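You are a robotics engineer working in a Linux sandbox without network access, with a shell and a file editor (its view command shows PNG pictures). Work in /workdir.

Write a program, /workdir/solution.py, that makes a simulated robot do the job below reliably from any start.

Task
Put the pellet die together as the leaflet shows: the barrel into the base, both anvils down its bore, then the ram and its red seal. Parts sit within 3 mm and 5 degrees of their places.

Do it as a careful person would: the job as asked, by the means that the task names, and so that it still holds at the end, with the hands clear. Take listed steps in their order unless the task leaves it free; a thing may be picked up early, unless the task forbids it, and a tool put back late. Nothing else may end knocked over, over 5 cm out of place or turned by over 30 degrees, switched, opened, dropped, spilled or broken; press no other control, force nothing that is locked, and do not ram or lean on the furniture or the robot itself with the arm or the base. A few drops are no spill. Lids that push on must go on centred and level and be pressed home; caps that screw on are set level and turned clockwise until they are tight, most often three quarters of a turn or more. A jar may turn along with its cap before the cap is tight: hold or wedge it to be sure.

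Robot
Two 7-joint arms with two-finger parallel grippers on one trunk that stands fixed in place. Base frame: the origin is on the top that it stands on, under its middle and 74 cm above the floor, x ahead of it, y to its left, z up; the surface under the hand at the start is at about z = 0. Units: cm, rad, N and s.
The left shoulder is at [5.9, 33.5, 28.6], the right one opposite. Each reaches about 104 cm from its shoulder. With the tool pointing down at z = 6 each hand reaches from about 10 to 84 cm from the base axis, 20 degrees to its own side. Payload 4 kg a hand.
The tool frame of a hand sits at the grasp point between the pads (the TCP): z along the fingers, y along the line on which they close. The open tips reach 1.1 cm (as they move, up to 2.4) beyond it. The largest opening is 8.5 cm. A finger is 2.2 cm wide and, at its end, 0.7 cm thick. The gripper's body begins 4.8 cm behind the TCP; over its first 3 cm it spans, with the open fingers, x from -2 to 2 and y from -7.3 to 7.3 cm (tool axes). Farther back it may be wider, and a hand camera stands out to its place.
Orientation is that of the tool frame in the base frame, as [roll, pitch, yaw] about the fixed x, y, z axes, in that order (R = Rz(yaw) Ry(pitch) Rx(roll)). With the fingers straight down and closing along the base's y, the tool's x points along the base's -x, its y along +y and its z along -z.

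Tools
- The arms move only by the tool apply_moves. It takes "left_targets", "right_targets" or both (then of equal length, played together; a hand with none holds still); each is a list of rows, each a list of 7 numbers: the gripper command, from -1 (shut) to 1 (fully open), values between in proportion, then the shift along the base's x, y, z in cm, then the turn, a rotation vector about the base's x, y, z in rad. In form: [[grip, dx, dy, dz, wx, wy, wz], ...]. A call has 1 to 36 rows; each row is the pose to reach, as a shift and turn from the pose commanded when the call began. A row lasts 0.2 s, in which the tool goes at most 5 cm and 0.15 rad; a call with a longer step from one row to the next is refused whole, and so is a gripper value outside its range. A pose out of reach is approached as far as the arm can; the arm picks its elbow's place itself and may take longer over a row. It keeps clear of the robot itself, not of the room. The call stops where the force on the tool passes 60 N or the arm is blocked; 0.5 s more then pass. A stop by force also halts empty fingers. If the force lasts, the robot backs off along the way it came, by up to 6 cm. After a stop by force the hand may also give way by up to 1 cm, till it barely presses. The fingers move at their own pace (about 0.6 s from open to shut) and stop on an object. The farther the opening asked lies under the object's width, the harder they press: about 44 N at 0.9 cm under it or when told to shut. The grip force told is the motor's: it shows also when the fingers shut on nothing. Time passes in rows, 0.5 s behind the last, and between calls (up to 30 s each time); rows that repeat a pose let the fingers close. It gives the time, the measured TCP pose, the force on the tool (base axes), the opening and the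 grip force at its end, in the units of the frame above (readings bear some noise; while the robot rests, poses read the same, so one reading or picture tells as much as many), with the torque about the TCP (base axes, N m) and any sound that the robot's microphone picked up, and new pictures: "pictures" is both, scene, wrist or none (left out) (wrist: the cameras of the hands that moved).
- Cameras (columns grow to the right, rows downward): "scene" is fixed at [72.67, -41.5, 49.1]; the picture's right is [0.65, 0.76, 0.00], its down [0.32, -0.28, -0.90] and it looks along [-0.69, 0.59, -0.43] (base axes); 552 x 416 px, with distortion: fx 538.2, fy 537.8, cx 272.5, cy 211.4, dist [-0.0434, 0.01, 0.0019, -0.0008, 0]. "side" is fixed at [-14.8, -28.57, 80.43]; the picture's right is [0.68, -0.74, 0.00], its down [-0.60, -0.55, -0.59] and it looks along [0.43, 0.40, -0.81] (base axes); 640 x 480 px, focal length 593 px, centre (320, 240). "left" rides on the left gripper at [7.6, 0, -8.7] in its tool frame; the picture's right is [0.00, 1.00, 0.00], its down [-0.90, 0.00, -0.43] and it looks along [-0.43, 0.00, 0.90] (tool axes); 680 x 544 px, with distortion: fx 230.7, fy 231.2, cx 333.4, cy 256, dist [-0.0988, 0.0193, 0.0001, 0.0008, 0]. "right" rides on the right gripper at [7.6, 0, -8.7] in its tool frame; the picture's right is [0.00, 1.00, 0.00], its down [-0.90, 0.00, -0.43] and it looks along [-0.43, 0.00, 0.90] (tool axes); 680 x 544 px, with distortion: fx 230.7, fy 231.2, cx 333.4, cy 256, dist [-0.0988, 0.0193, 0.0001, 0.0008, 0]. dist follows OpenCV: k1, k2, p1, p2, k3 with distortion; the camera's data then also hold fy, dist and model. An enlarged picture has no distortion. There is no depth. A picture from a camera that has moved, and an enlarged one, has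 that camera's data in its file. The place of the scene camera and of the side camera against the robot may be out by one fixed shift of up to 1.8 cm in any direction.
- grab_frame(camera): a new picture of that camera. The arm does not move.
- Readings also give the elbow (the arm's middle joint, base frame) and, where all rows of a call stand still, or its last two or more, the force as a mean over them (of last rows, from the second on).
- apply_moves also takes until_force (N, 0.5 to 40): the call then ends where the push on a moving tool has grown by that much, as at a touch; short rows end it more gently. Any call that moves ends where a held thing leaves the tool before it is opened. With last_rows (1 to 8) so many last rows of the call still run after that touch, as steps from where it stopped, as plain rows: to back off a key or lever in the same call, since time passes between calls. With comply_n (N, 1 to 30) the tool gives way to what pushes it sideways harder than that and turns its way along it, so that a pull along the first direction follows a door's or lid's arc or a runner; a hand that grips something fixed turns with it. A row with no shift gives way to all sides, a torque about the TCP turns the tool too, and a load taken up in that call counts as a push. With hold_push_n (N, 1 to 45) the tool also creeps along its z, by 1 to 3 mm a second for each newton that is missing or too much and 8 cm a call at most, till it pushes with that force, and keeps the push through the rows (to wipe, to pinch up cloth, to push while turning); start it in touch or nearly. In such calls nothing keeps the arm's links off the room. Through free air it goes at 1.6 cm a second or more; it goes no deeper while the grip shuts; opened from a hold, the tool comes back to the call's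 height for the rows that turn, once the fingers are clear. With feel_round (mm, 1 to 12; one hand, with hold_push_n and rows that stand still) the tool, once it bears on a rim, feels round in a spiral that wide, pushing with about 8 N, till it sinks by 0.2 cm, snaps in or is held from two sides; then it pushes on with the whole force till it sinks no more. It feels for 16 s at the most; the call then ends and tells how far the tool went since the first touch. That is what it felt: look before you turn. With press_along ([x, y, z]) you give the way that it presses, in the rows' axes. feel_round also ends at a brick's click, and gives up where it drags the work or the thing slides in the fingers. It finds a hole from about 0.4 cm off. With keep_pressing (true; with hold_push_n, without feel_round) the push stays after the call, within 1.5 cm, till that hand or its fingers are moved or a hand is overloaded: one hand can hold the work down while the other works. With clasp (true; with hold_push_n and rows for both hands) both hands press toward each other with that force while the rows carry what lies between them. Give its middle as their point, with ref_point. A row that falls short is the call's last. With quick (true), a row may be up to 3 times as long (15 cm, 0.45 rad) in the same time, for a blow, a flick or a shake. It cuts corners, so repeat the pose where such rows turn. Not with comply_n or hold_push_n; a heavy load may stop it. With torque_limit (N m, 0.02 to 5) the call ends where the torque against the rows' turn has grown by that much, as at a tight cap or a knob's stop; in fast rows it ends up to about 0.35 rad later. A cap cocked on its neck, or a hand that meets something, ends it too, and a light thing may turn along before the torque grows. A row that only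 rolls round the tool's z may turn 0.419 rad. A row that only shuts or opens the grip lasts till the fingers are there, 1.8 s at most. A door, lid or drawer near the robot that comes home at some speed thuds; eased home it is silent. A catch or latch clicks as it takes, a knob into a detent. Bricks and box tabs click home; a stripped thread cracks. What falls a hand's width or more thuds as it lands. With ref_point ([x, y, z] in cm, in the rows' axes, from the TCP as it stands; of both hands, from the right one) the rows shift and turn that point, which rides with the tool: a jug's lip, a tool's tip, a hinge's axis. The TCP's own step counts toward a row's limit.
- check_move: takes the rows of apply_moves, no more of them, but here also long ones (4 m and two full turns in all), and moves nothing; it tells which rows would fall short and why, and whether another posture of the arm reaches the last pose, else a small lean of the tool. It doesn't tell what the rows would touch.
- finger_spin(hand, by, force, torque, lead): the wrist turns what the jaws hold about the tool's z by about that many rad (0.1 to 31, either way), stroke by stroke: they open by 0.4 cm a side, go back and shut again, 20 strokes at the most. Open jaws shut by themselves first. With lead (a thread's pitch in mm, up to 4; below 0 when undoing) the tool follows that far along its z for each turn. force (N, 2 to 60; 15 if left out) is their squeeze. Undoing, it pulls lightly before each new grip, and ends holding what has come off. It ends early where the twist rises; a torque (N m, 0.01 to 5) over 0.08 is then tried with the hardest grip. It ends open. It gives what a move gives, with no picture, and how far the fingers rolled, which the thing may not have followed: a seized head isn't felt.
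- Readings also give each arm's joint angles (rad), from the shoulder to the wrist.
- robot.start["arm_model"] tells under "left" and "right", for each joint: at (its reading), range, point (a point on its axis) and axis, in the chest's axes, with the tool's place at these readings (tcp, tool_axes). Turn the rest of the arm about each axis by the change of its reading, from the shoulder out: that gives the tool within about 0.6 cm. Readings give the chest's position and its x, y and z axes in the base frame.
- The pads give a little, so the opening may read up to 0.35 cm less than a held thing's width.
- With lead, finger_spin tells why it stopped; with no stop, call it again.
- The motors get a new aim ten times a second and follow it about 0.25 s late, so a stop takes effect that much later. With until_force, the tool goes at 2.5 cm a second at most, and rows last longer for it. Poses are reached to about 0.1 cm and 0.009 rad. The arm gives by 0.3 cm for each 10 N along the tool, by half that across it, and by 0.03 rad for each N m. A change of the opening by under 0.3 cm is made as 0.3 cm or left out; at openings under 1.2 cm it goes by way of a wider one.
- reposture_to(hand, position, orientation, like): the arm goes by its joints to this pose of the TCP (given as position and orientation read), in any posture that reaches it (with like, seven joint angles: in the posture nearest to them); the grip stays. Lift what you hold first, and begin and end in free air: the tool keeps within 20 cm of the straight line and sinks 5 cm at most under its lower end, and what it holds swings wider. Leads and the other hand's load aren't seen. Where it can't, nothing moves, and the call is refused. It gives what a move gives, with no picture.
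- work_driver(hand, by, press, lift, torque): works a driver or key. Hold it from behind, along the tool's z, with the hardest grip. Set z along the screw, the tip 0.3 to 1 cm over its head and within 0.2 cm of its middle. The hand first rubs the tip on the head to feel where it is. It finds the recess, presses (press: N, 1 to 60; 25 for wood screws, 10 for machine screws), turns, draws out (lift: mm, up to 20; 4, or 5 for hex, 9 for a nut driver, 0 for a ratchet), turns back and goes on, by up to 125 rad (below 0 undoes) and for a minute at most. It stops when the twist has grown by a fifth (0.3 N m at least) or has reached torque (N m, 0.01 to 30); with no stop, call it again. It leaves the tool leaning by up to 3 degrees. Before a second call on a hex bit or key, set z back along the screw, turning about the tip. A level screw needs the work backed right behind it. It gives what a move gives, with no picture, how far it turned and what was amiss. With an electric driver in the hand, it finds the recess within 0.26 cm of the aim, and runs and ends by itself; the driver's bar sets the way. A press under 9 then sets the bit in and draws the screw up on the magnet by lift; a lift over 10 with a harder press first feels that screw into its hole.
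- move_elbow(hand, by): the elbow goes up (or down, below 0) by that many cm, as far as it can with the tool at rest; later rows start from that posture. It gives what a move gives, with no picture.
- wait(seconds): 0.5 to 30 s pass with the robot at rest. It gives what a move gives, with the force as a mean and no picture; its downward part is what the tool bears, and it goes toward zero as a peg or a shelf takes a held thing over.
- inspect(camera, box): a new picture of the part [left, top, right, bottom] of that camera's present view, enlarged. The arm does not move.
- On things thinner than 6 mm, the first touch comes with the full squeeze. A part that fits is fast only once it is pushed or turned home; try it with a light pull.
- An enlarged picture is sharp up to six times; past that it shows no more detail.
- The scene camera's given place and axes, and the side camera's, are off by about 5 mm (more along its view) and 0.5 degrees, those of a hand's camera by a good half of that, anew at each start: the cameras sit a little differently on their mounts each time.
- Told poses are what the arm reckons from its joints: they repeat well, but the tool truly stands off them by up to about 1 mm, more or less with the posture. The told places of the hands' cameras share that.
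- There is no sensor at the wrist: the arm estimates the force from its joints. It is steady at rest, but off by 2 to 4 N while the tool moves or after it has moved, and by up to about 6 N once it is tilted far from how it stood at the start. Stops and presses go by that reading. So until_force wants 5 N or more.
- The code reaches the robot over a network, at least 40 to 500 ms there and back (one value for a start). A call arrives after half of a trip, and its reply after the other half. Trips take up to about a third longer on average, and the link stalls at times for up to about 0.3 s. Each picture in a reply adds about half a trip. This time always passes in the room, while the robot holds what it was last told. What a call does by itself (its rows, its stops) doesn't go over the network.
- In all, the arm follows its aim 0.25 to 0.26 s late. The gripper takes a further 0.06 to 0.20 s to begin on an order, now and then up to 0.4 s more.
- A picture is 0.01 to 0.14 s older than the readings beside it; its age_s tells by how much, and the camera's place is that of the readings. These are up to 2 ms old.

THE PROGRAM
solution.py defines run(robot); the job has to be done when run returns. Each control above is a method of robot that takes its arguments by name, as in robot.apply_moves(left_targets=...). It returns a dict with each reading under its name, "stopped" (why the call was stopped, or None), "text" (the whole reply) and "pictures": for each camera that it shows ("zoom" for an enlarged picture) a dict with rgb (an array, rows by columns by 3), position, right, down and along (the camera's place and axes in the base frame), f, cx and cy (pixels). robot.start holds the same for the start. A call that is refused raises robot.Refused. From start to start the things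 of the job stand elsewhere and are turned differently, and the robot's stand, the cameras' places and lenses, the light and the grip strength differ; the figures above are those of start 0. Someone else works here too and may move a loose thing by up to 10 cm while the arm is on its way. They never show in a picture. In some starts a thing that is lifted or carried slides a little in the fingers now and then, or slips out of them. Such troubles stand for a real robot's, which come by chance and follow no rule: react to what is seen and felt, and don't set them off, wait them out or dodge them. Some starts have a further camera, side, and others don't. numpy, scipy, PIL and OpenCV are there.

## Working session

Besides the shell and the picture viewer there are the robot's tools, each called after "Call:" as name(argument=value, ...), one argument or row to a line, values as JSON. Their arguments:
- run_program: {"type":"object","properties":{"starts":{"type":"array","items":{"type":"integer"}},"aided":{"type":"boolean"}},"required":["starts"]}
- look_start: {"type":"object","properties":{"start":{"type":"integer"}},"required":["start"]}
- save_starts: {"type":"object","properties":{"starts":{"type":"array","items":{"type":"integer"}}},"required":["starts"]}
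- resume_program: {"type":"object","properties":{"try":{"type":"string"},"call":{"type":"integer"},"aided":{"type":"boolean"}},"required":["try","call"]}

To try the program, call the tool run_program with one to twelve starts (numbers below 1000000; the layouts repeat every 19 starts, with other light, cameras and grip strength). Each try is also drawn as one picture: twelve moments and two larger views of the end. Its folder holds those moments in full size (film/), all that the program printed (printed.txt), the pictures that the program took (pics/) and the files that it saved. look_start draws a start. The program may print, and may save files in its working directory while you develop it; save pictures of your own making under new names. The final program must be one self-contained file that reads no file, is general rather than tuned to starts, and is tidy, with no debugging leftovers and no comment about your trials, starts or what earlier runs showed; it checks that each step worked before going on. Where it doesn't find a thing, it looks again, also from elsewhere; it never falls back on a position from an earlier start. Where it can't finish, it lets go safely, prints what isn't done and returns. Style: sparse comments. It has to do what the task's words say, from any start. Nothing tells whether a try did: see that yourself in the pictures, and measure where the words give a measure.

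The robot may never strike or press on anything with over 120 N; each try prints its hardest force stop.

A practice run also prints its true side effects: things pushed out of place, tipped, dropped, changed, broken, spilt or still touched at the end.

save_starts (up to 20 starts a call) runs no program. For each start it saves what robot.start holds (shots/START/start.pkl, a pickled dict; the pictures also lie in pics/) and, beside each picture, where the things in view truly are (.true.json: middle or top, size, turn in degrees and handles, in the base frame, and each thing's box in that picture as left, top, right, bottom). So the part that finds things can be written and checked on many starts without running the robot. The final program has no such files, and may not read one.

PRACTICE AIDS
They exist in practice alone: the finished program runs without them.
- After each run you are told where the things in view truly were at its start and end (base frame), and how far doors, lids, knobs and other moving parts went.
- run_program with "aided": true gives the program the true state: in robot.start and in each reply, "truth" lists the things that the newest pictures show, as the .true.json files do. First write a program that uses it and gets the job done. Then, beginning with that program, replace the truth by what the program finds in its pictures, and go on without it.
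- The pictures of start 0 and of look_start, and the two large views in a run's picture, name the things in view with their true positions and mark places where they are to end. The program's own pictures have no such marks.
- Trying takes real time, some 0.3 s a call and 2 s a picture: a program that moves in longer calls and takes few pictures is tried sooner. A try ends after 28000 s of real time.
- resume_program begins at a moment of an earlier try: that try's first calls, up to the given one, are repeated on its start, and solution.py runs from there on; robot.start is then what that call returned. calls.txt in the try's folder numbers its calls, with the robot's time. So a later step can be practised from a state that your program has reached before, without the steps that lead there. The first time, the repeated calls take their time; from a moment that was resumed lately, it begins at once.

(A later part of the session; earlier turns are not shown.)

View /workdir/v/leaf.png

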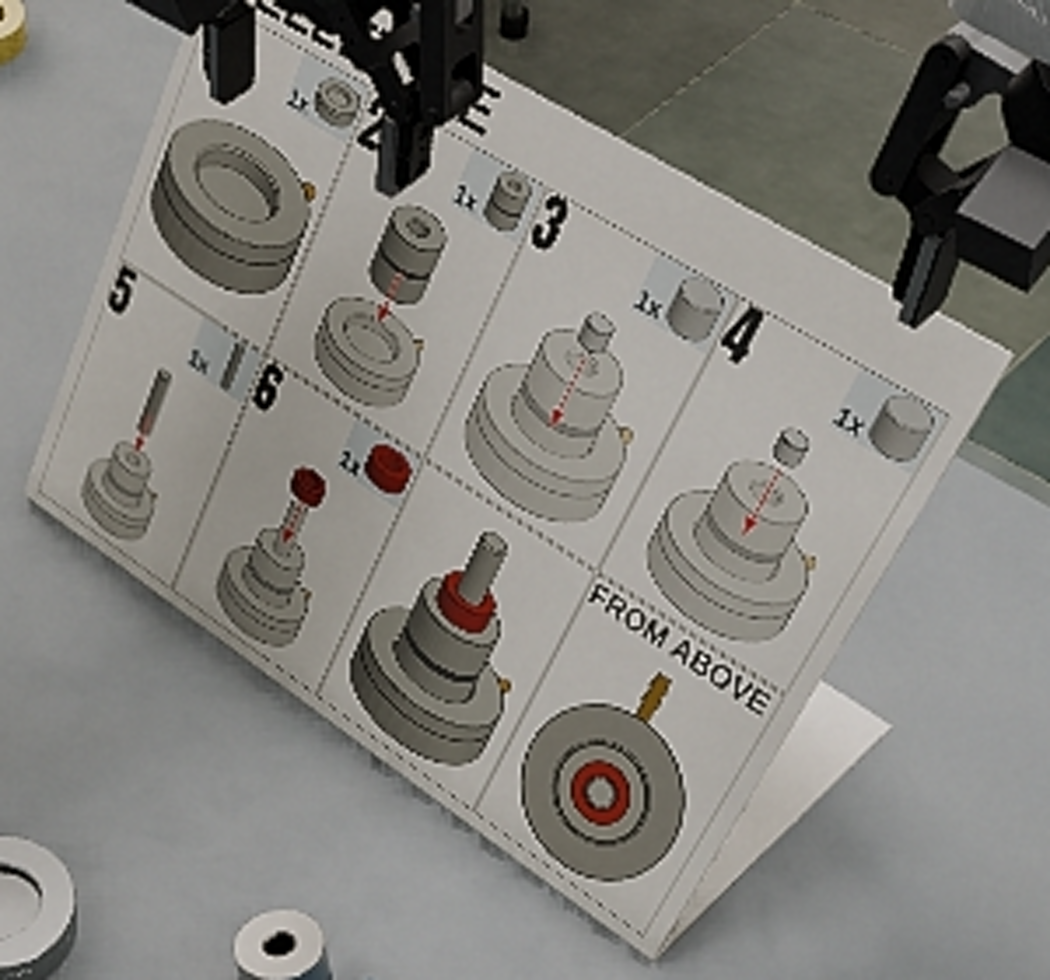

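View /workdir/v/ov0.jpg

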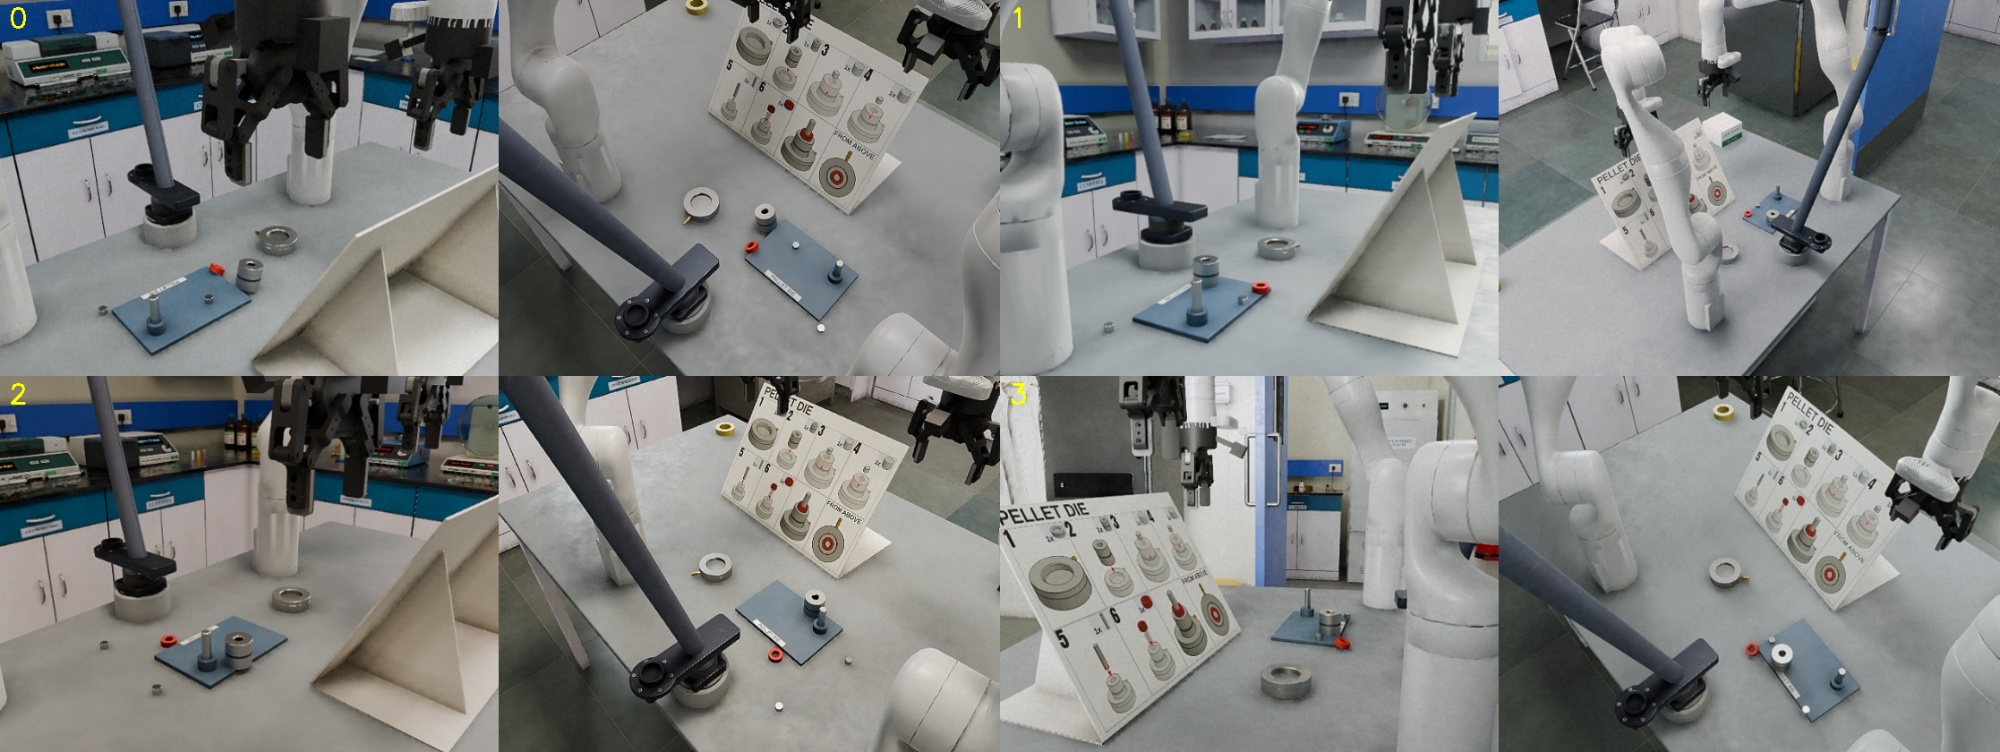

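View /workdir/v/ov8.jpg

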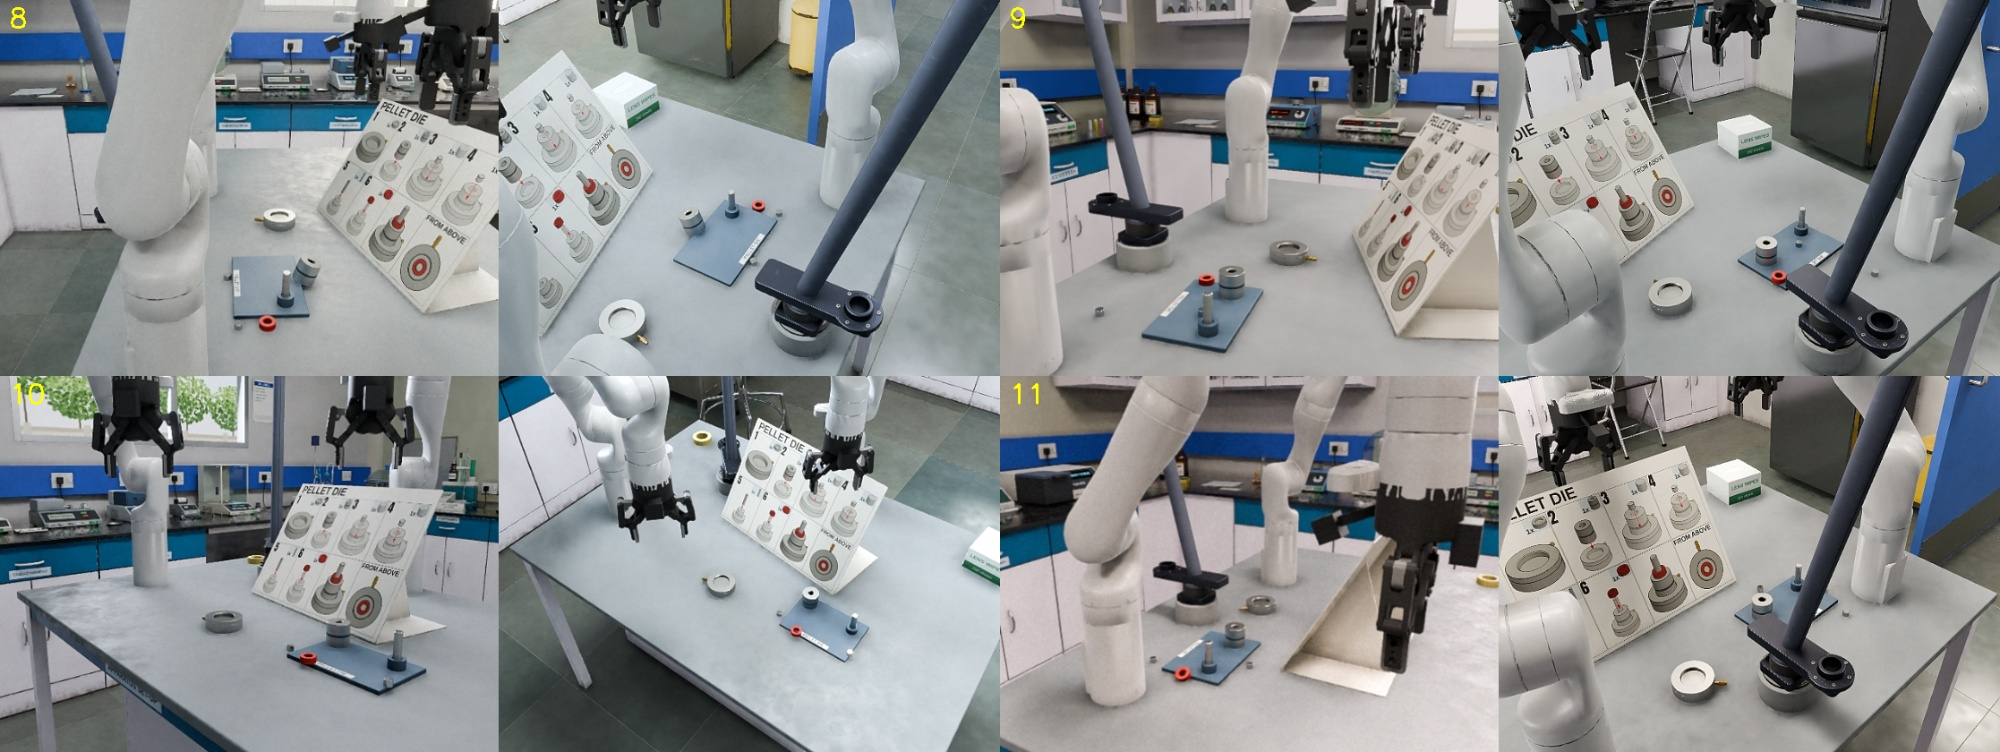

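View /workdir/v/ov12.jpg

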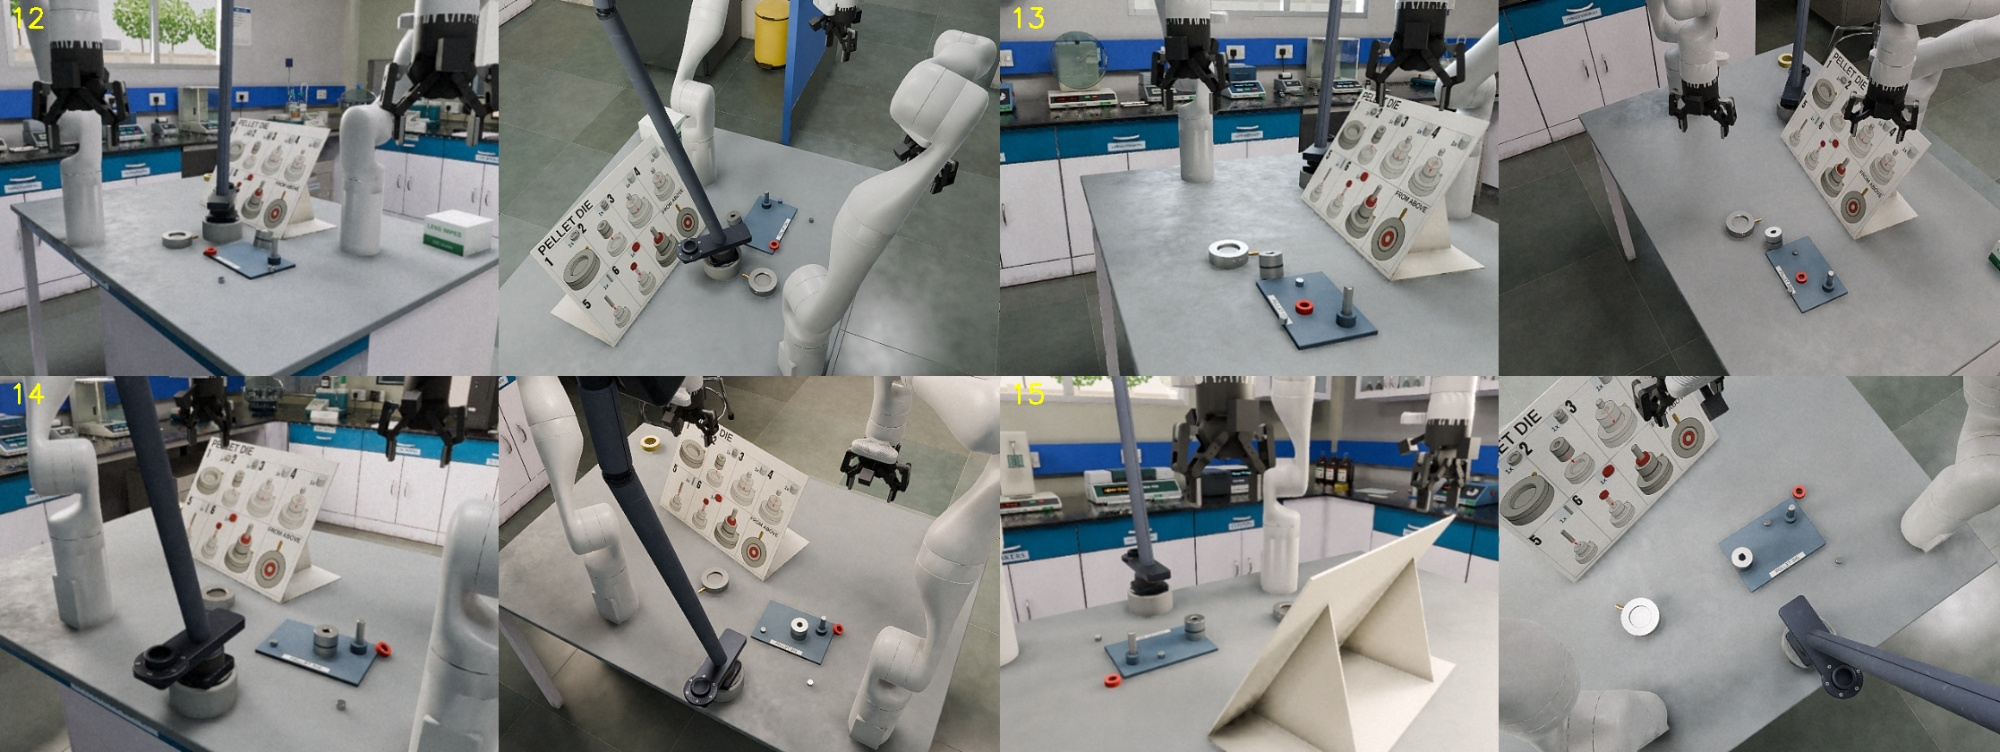

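View /workdir/v/ov16.jpg

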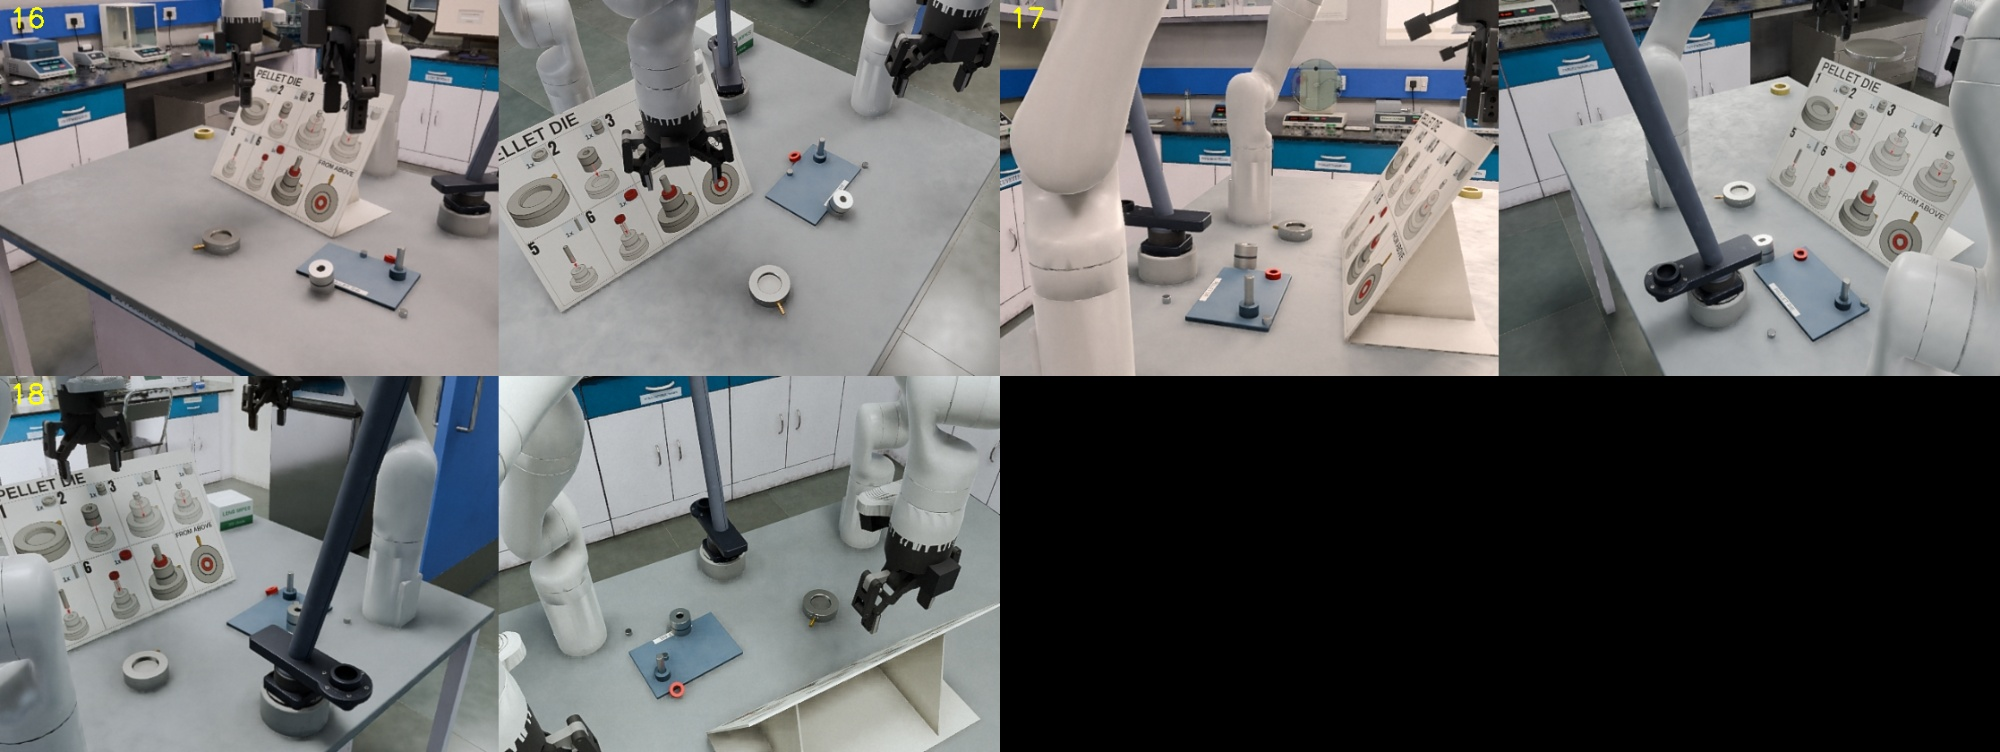

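View /workdir/v/ov4.jpg

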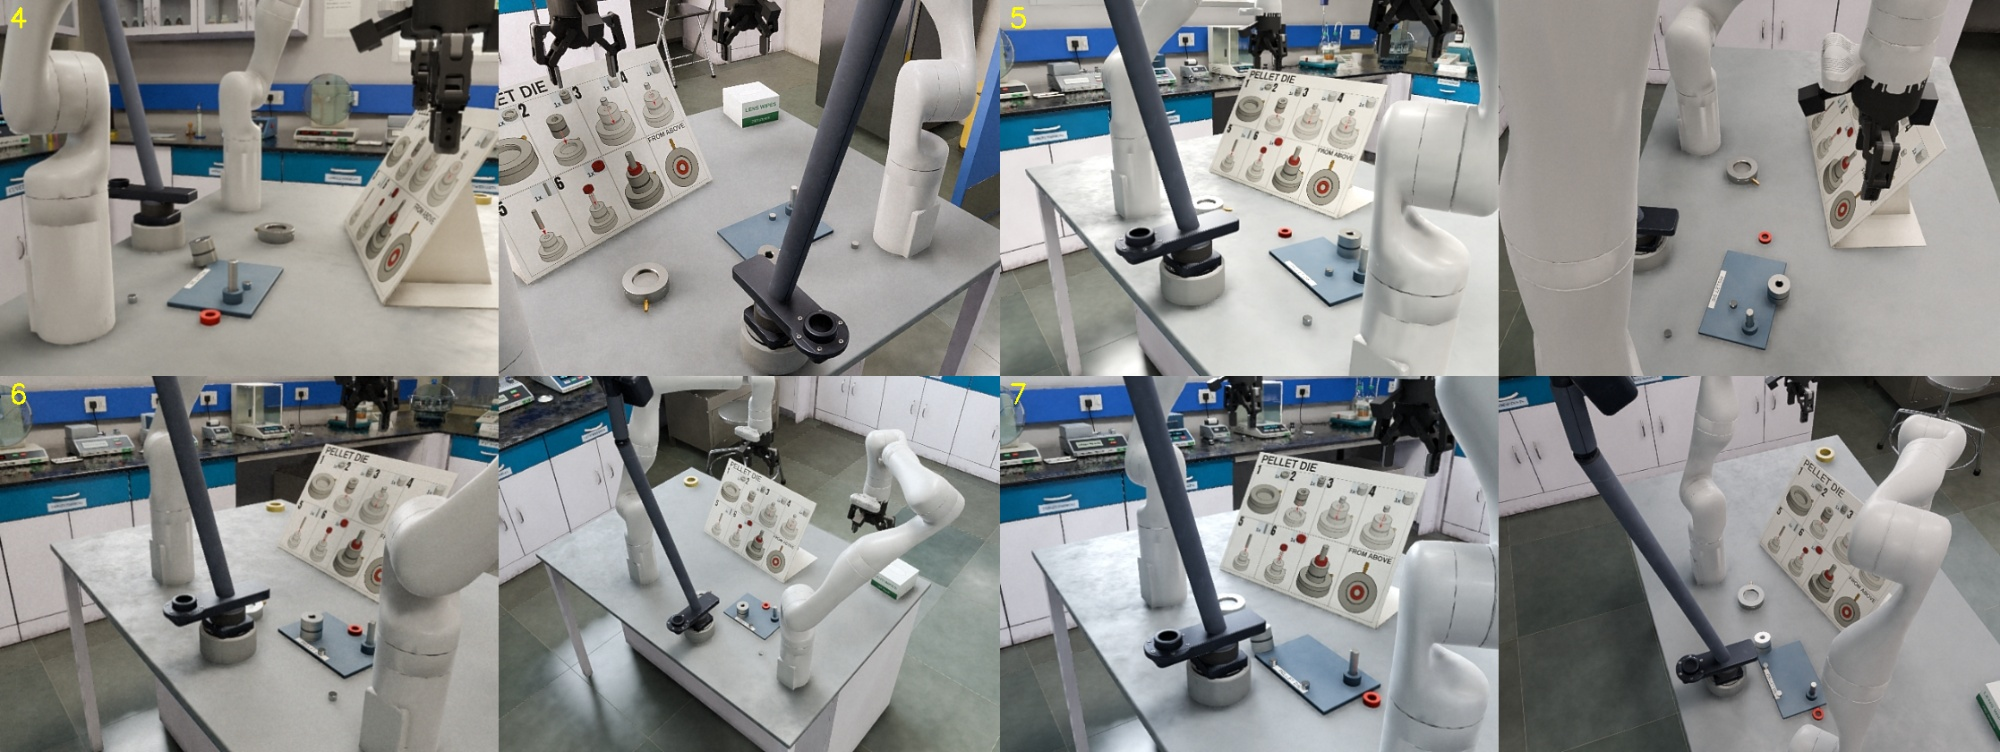

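```bash
cd /workdir; cat > solution.py <<'EOF'
import numpy as np, os, sys, pickle, time
from scipy.spatial.transform import Rotation as Rot

def pose(r, h):
    return np.array(r[h+'_position'], float), Rot.from_euler('xyz', r[h+'_orientation'])

def down(yaw):
    return Rot.from_euler('xyz', [np.pi, 0, yaw])

def rows(r, h, p, R, g=1):
    p0, R0 = pose(r, h)
    d = np.array(p) - p0; w = (R * R0.inv()).as_rotvec()
    n = int(max(1, np.ceil(np.linalg.norm(d) / 3), np.ceil(np.linalg.norm(w) / 0.14)))
    return [[g, *(d * k / n), *(w * k / n)] for k in range(1, n + 1)]

def proj(c, p):
    d = np.array(p) - c['position']
    z = d @ c['along']; x = d @ c['right'] / z; y = d @ c['down'] / z
    k = c.get('dist', np.zeros(5)); r2 = x*x+y*y; s = 1+k[0]*r2+k[1]*r2*r2
    return c['f']*x*s+c['cx'], c['f']*y*s+c['cy'], z

def run(robot):
    print(os.getcwd(), os.listdir('.'), sys.version, [a for a in dir(robot) if not a.startswith('_')])
    r = robot.start
    T = {}
    for t in r['truth']: T.setdefault(t['name'], t)
    print(r['truth'])
    def zoom(cam, c, p, rad):
        u, v, z = proj(c, p); s = c['f'] * rad / z
        q = robot.inspect(camera=cam, box=[int(u-s), int(v-s), int(u+s), int(v+s)])
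        print(cam, [int(u-s), int(v-s), int(u+s), int(v+s)], {k: (v if k != 'rgb' else v.shape) for k, v in q['pictures']['zoom'].items()})
        return q
    q = zoom('scene', r['pictures']['scene'], T['die barrel']['centre'], 5)
    print(q['text'], q.keys())
    c = robot.check_move(right_targets=rows(r, 'right', [20, -10, 20], down(np.pi)))
    print(c)
    r = robot.apply_moves(right_targets=rows(r, 'right', [24, -14, 32], down(np.pi)))
    r = robot.apply_moves(right_targets=rows(r, 'right', [22, -6, 11], down(np.pi)), pictures='both')
    print(r['text'], r.keys())
    c = r['pictures']['right']
    for n, rad in (('die barrel', 3.5), ('die anvil', 1.5), ('ram seal', 2.2), ('die ram', 5)):
        zoom('right', c, T[n]['centre'], rad)
    r = robot.apply_moves(right_targets=rows(r, 'right', [18, 10, 9], down(np.pi)), pictures='both')
    print(r['text'])
    zoom('right', r['pictures']['right'], T['die base']['centre'], 6)
    r = robot.apply_moves(right_targets=rows(r, 'right', [18, 0, 25], down(np.pi)), pictures='both')
    print(r['text'])
    for yaw in (np.pi/2, 0):
        r = robot.apply_moves(right_targets=rows(r, 'right', [18, 0, 25], down(yaw)), pictures='both')
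        print(r['text'])
EOF
```

```text
(no output)
```

Call:
run_program(
  starts=[0],
  aided=true,
)

```text
start 0: the program ran to its end; ended at 20 s after 13 calls; force stops 0; side effects: none; picture: runs/002_start0/film.png
truly, at the start (base frame, cm): die base middle [15.8, 12.7, 1.2], turned 96.0 degrees; die barrel middle [22.7, 0.6, 2.4], turned -104.0 degrees; die anvil middle [22.4, -7.3, 1.3], turned -128.0 degrees; die anvil middle [13.2, -20.5, 0.5], turned 96.0 degrees; die ram middle [22.5, -16.6, 3.7], turned -90.0 degrees; ram seal middle [16.5, -1.2, 1.2], turned -69.0 degrees; pellet die leaflet middle [45.7, 10.4, 13.3], turned -92.0 degrees; die parts holder middle [20.0, -10.6, 1.2], turned -90.0 degrees; lens wipe box middle [64.0, -36.0, 3.5], turned -97.0 degrees
truly, at the end (base frame, cm): die base middle [15.8, 12.7, 1.2], turned 96.0 degrees; die barrel middle [22.7, 0.6, 2.4], turned -104.0 degrees; die anvil middle [22.4, -7.3, 1.3], turned -128.0 degrees; die anvil middle [13.2, -20.5, 0.5], turned 96.0 degrees; die ram middle [22.5, -16.6, 3.7], turned -90.0 degrees; ram seal middle [16.5, -1.2, 1.2], turned -69.0 degrees; pellet die leaflet middle [45.7, 10.4, 13.3], turned -92.0 degrees; die parts holder middle [20.0, -10.6, 1.2], turned -90.0 degrees
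 0.0012, 0.4298]), 'along': array([ 4.298e-01,  3.000e-04, -9.029e-01]), 'f': 751.7, 'cx': 218.8, 'cy': 371.0, 'age_s': 0.021, 'rgb': (545, 680, 3)}
clock: 12.9
left_position: [42.49, 17.58, 27.52]
left_orientation: [3.141, 0.0, -3.141]
left_contact_force: [-0.1, 0.1, 0.0]
left_wrist_torque: [-0.02, -0.03, 0.0]
left_opening: 8.52
left_gripper_force: 0.0
left_joint angles: [-0.127, 0.319, -0.698, 1.665, 0.215, 1.236, 2.525]
left_elbow: [18.59, 35.3, 68.69]
right_position: [17.92, 0.04, 25.03]
right_orientation: [-3.14, 0.0, 3.141]
right_contact_force: [-0.8, 0.0, 0.0]
right_wrist_torque: [-0.19, -0.12, -0.18]
right_opening: 8.52
right_gripper_force: 0.0
right_joint angles: [0.506, 0.276, -0.89, 1.845, 0.236, 1.133, 1.663]
right_elbow: [16.01, -28.39, 69.21]
right joints allow a turn about the tool's z of: [4.887, -2.443]
chest position: [0.01, 0.01, 28.57]
chest axes: [[1.0, 0.0, 0.0], [0.0, 1.0, 0.0], [0.0, 0.0, 1.0]]
clock: 16.2
left_position: [42.49, 17.58, 27.52]
left_orientation: [3.141, 0.0, -3.141]
left_contact_force: [-0.1, 0.1, -0.1]
left_wrist_torque: [-0.01, -0.03, 0.01]
left_opening: 8.52
left_gripper_force: 0.0
left_joint angles: [-0.127, 0.319, -0.698, 1.665, 0.215, 1.236, 2.525]
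left_elbow: [18.59, 35.3, 68.69]
right_position: [18.04, -0.01, 25.05]
right_orientation: [3.135, 0.003, 1.564]
right_contact_force: [0.2, 1.0, 0.3]
right_wrist_torque: [-0.24, 0.24, -0.14]
right_opening: 8.52
right_gripper_force: 0.1
right_joint angles: [0.737, 0.213, -0.585, 1.852, 0.14, 1.115, 0.192]
right_elbow: [12.81, -27.7, 69.81]
right joints allow a turn about the tool's z of: [3.316, -4.014]
chest position: [0.01, 0.01, 28.57]
chest axes: [[1.0, 0.0, 0.0], [0.0, 1.0, 0.0], [0.0, 0.0, 1.0]]
clock: 19.6
left_position: [42.49, 17.58, 27.52]
left_orientation: [3.141, 0.0, -3.141]
left_contact_force: [-0.1, 0.2, 0.0]
left_wrist_torque: [-0.03, -0.02, 0.0]
left_opening: 8.52
left_gripper_force: 0.1
left_joint angles: [-0.127, 0.319, -0.698, 1.665, 0.215, 1.236, 2.525]
left_elbow: [18.59, 35.3, 68.69]
right_position: [18.02, 0.02, 24.95]
right_orientation: [3.14, -0.007, 0.002]
right_contact_force: [-0.5, 1.2, 0.5]
right_wrist_torque: [-0.33, 0.12, -0.18]
right_opening: 8.52
right_gripper_force: 0.0
right_joint angles: [0.925, 0.188, -0.353, 1.861, 0.08, 1.105, -1.306]
right_elbow: [11.09, -27.2, 70.0]
right joints allow a turn about the tool's z of: [1.745, -5.585]
chest position: [0.01, 0.01, 28.57]
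chest axes: [[1.0, 0.0, 0.0], [0.0, 1.0, 0.0], [0.0, 0.0, 1.0]]
```

```bash
cd /workdir; ls runs runs/002_start0 runs/002_start0/pics; head -c 5000 runs/002_start0/printed.txt; cat runs/002_start0/calls.txt | cut -c1-150
```

```text
runs:
002_start0

runs/002_start0:
calls.txt
film
film.png
pics
printed.txt
solution.py

runs/002_start0/pics:
000_left.json
000_left.png
000_right.json
000_right.png
000_scene.json
000_scene.png
000_side.json
000_side.png
001_zoom.json
001_zoom.png
004_right.json
004_right.png
004_scene.json
004_scene.png
005_zoom.json
005_zoom.png
006_zoom.json
006_zoom.png
007_zoom.json
007_zoom.png
008_zoom.json
008_zoom.png
009_right.json
009_right.png
009_scene.json
009_scene.png
010_zoom.json
010_zoom.png
011_right.json
011_right.png
011_scene.json
011_scene.png
012_right.json
012_right.png
012_scene.json
012_scene.png
013_right.json
013_right.png
013_scene.json
013_scene.png
/workdir/runs/002_start0 ['.link', 'solution.py', 'printed.txt', 'pics'] 3.13.15 (main, Aug  5 2026, 12:25:43) [GCC 15.3.0] ['Refused', 'start']
[{'name': 'die base', 'centre': [15.8, 12.7, 1.2], 'size': [7.2, 9.2, 2.4], 'yaw': 96.0, 'tilt': 0, 'foot_top_z': [0.0, 2.4]}, {'name': 'die barrel', 'centre': [22.7, 0.6, 2.4], 'size': [4.0, 4.0, 4.0], 'yaw': -104.0, 'tilt': 13, 'foot_top_z': [-0.1, 4.8]}, {'name': 'die anvil', 'centre': [22.4, -7.3, 1.3], 'size': [1.3, 1.3, 1.0], 'yaw': -128.0, 'tilt': 0, 'foot_top_z': [0.8, 1.8]}, {'name': 'die anvil', 'centre': [13.2, -20.5, 0.5], 'size': [1.3, 1.3, 1.0], 'yaw': 96.0, 'tilt': 0, 'foot_top_z': [0.0, 1.0]}, {'name': 'die ram', 'centre': [22.5, -16.6, 3.7], 'size': [1.3, 1.3, 5.8], 'yaw': -90.0, 'tilt': 0, 'foot_top_z': [0.8, 6.6]}, {'name': 'ram seal', 'centre': [16.5, -1.2, 1.2], 'size': [2.6, 2.6, 1.0], 'yaw': -69.0, 'tilt': 37, 'foot_top_z':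 [-0.2, 2.6]}, {'name': 'pellet die leaflet', 'centre': [45.7, 10.4, 13.3], 'size': [42.0, 19.3, 26.5], 'yaw': -92.0, 'tilt': 0, 'foot_top_z': [0.0, 26.5]}, {'name': 'die parts holder', 'centre': [20.0, -10.6, 1.2], 'size': [18.0, 12.0, 2.4], 'yaw': -90.0, 'tilt': 0, 'foot_top_z': [0.0, 2.4]}, {'name': 'lens wipe box', 'centre': [64.0, -36.0, 3.5], 'size': [11.0, 11.0, 7.0], 'yaw': -97.0, 'tilt': 0, 'foot_top_z': [0.0, 7.0]}]
scene [233, 273, 301, 342] {'position': array([ 72.67, -41.5 ,  49.1 ]), 'right': array([0.6521, 0.7581, 0.    ]), 'down': array([ 0.3248, -0.2794, -0.9036]), 'along': array([-0.685 ,  0.5892, -0.4284]), 'f': 3242.7, 'cx': 308.9, 'cy': -371.5, 'age_s': 0.101, 'rgb': (417, 552, 3)}
6.03 times; it has an f, cx and cy of its own dict_keys(['stopped', 'text', '6.03 times; it has an f, cx and cy of its own', 'truth', 'pictures'])
{'stopped': None, 'text': 'every row is in reach', 'every row is in reach': '', 'truth': [{'name': 'die base', 'centre': [15.8, 12.7, 1.2], 'size': [7.2, 9.2, 2.4], 'yaw': 96.0, 'tilt': 0, 'foot_top_z': [0.0, 2.4]}, {'name': 'die barrel', 'centre': [22.7, 0.6, 2.4], 'size': [4.0, 4.0, 4.0], 'yaw': -104.0, 'tilt': 13, 'foot_top_z': [-0.1, 4.8]}, {'name': 'die anvil', 'centre': [22.4, -7.3, 1.3], 'size': [1.3, 1.3, 1.0], 'yaw': -128.0, 'tilt': 0, 'foot_top_z': [0.8, 1.8]}, {'name': 'die anvil', 'centre': [13.2, -20.5, 0.5], 'size': [1.3, 1.3, 1.0], 'yaw': 96.0, 'tilt': 0, 'foot_top_z': [0.0, 1.0]}, {'name': 'die ram', 'centre': [22.5, -16.6, 3.7], 'size': [1.3, 1.3, 5.8], 'yaw': -90.0, 'tilt': 0, 'foot_top_z': [0.8, 6.6]}, {'name': 'ram seal', 'centre': [16.5, -1.2, 1.2], 'size': [2.6, 2.6, 1.0], 'yaw': -69.0, 'tilt': 37, 'foot_top_z': [-0.2, 2.6]}, {'name': 'pellet die leaflet', 'centre': [45.7, 10.4, 13.3], 'size': [42.0, 19.3,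 26.5], 'yaw': -92.0, 'tilt': 0, 'foot_top_z': [0.0, 26.5]}, {'name': 'die parts holder', 'centre': [20.0, -10.6, 1.2], 'size': [18.0, 12.0, 2.4], 'yaw': -90.0, 'tilt': 0, 'foot_top_z': [0.0, 2.4]}, {'name': 'lens wipe box', 'centre': [64.0, -36.0, 3.5], 'size': [11.0, 11.0, 7.0], 'yaw': -97.0, 'tilt': 0, 'foot_top_z': [0.0, 7.0]}], 'pictures': {}}
clock: 5.8
left_position: [42.49, 17.58, 27.52]
left_orientation: [3.141, 0.0, -3.141]
left_contact_force: [0.0, 0.1, 0.0]
left_wrist_torque: [0.0, -0.02, 0.01]
left_opening: 8.52
left_gripper_force: 0.0
left_joint angles: [-0.127, 0.319, -0.698, 1.665, 0.215, 1.236, 2.525]
left_elbow: [18.59, 35.3, 68.69]
right_position: [22.08, -6.06, 10.99]
right_orientation: [3.142, 0.0, -3.142]
right_contact_force: [-0.1, 0.0, -0.3]
right_wrist_torque: [0.08, 0.24, -0.11]
right_opening: 8.52
right_gripper_force: 0.1
right_joint angles: [0.468, 0.45, -0.731, 2.199, 0.496, 0.658, 1.592]
right_elbow: [22.3, -25.48, 66.6]
right joints allow a turn about the tool's z of: [6.109, -2.269]
chest position: [0.01, 0.01, 28.57]
chest axes: [[1.0, 0.0, 0.0], [0.0, 1.0, 0.0], [0.0, 0.0, 1.0]] dict_keys(['stopped', 'text', 'clock', 'left_position', 'left_orientation', 'left_contact_force', 'left_wrist_torque', 'left_opening', 'left_gripper_force', 'left_joint angles', 'left_elbow', 'right_position', 'right_orientation', 'right_contact_force', 'right_wrist_torque', 'right_opening', 'right_gripper_force', 'right_joint angles', 'right_elbow', "right joints allow a turn about the tool's z of", 'chest position', 'chest axes', 'truth', 'pictures'])
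right [370, 214, 454, 298] {'position': array([14.41, -6.04, 19.69]), 'right': array([-1.4e-03,  1.0e+00,  4.0e-04]), 'down': array([0.9029, 0.0011, 0.43  ]), 'along': array([ 0.43  ,  0.001 , -0.9029]), 'f': 1456.9, 'cx': -168.0, 'cy': 272.5, 'age_s': 0.047, 'rgb': (545, 680, 3)}
right [301, 230, 335, 265] {'position': array([14.41, -6.04, 19.69]), 'right': array([-1.5e-03,  1.0e+00,  4.0e-04]), 'down': array([0.9029, 0.0012, 0.43  ]), 'along': array([ 0.43  ,  0.001 , -0.9029]), 'f': 3050.9, 'cx': 544.5, 'cy': 384.8, 'age_s': 0.029, 'rgb': (545, 680, 3)}
right [366, 149, 424, 206] {'position': array([14.41, -6.04, 19.69]), 'right': array([-1.5e-03,  1.0e+00,  4.0e-04]), 'down': array([0.9029, 0.0012,1 0.2 s inspect
2 0.5 s check_move
3 2.8 s apply_moves
4 5.8 s apply_moves
5 6.3 s inspect
6 6.7 s inspect
7 7.0 s inspect
8 7.3 s inspect
9 9.4 s apply_moves
10 9.9 s inspect
11 12.9 s apply_moves
12 16.2 s apply_moves
13 19.6 s apply_moves
```

```bash
cd /workdir; cat > mont.py <<'EOF'
import sys, cv2, numpy as np
def mont(files, out, cols=3, w=600, label=True):
    ims=[]
    for f in files:
        m=cv2.imread(f) if isinstance(f,str) else f
        h=int(w*0.8); s=min(w/m.shape[1],h/m.shape[0])
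        m=cv2.resize(m,None,fx=s,fy=s,interpolation=cv2.INTER_AREA if s<1 else cv2.INTER_CUBIC)
        o=np.zeros((h,w,3),np.uint8); o[:min(h,m.shape[0]),:min(w,m.shape[1])]=m[:h,:w]
        if label and isinstance(f,str): cv2.putText(o,f.split('/')[-1][:-4],(4,16),0,0.5,(0,255,255),1)
        ims.append(o)
    while len(ims)%cols: ims.append(ims[0]*0)
    cv2.imwrite(out,np.vstack([np.hstack(ims[i:i+cols]) for i in range(0,len(ims),cols)]))
if __name__=='__main__':
    mont(sys.argv[4:],sys.argv[1],int(sys.argv[2]),int(sys.argv[3]))
EOF
P=runs/002_start0/pics; python3 mont.py v/a.jpg 3 600 $P/004_right.png $P/005_zoom.png $P/006_zoom.png $P/007_zoom.png $P/008_zoom.png $P/010_zoom.png;  python3 mont.py v/b.jpg 3 600 $P/004_scene.png $P/009_scene.png $P/011_scene.png $P/012_scene.png $P/013_scene.png $P/013_right.png
```

```text
(no output)
```

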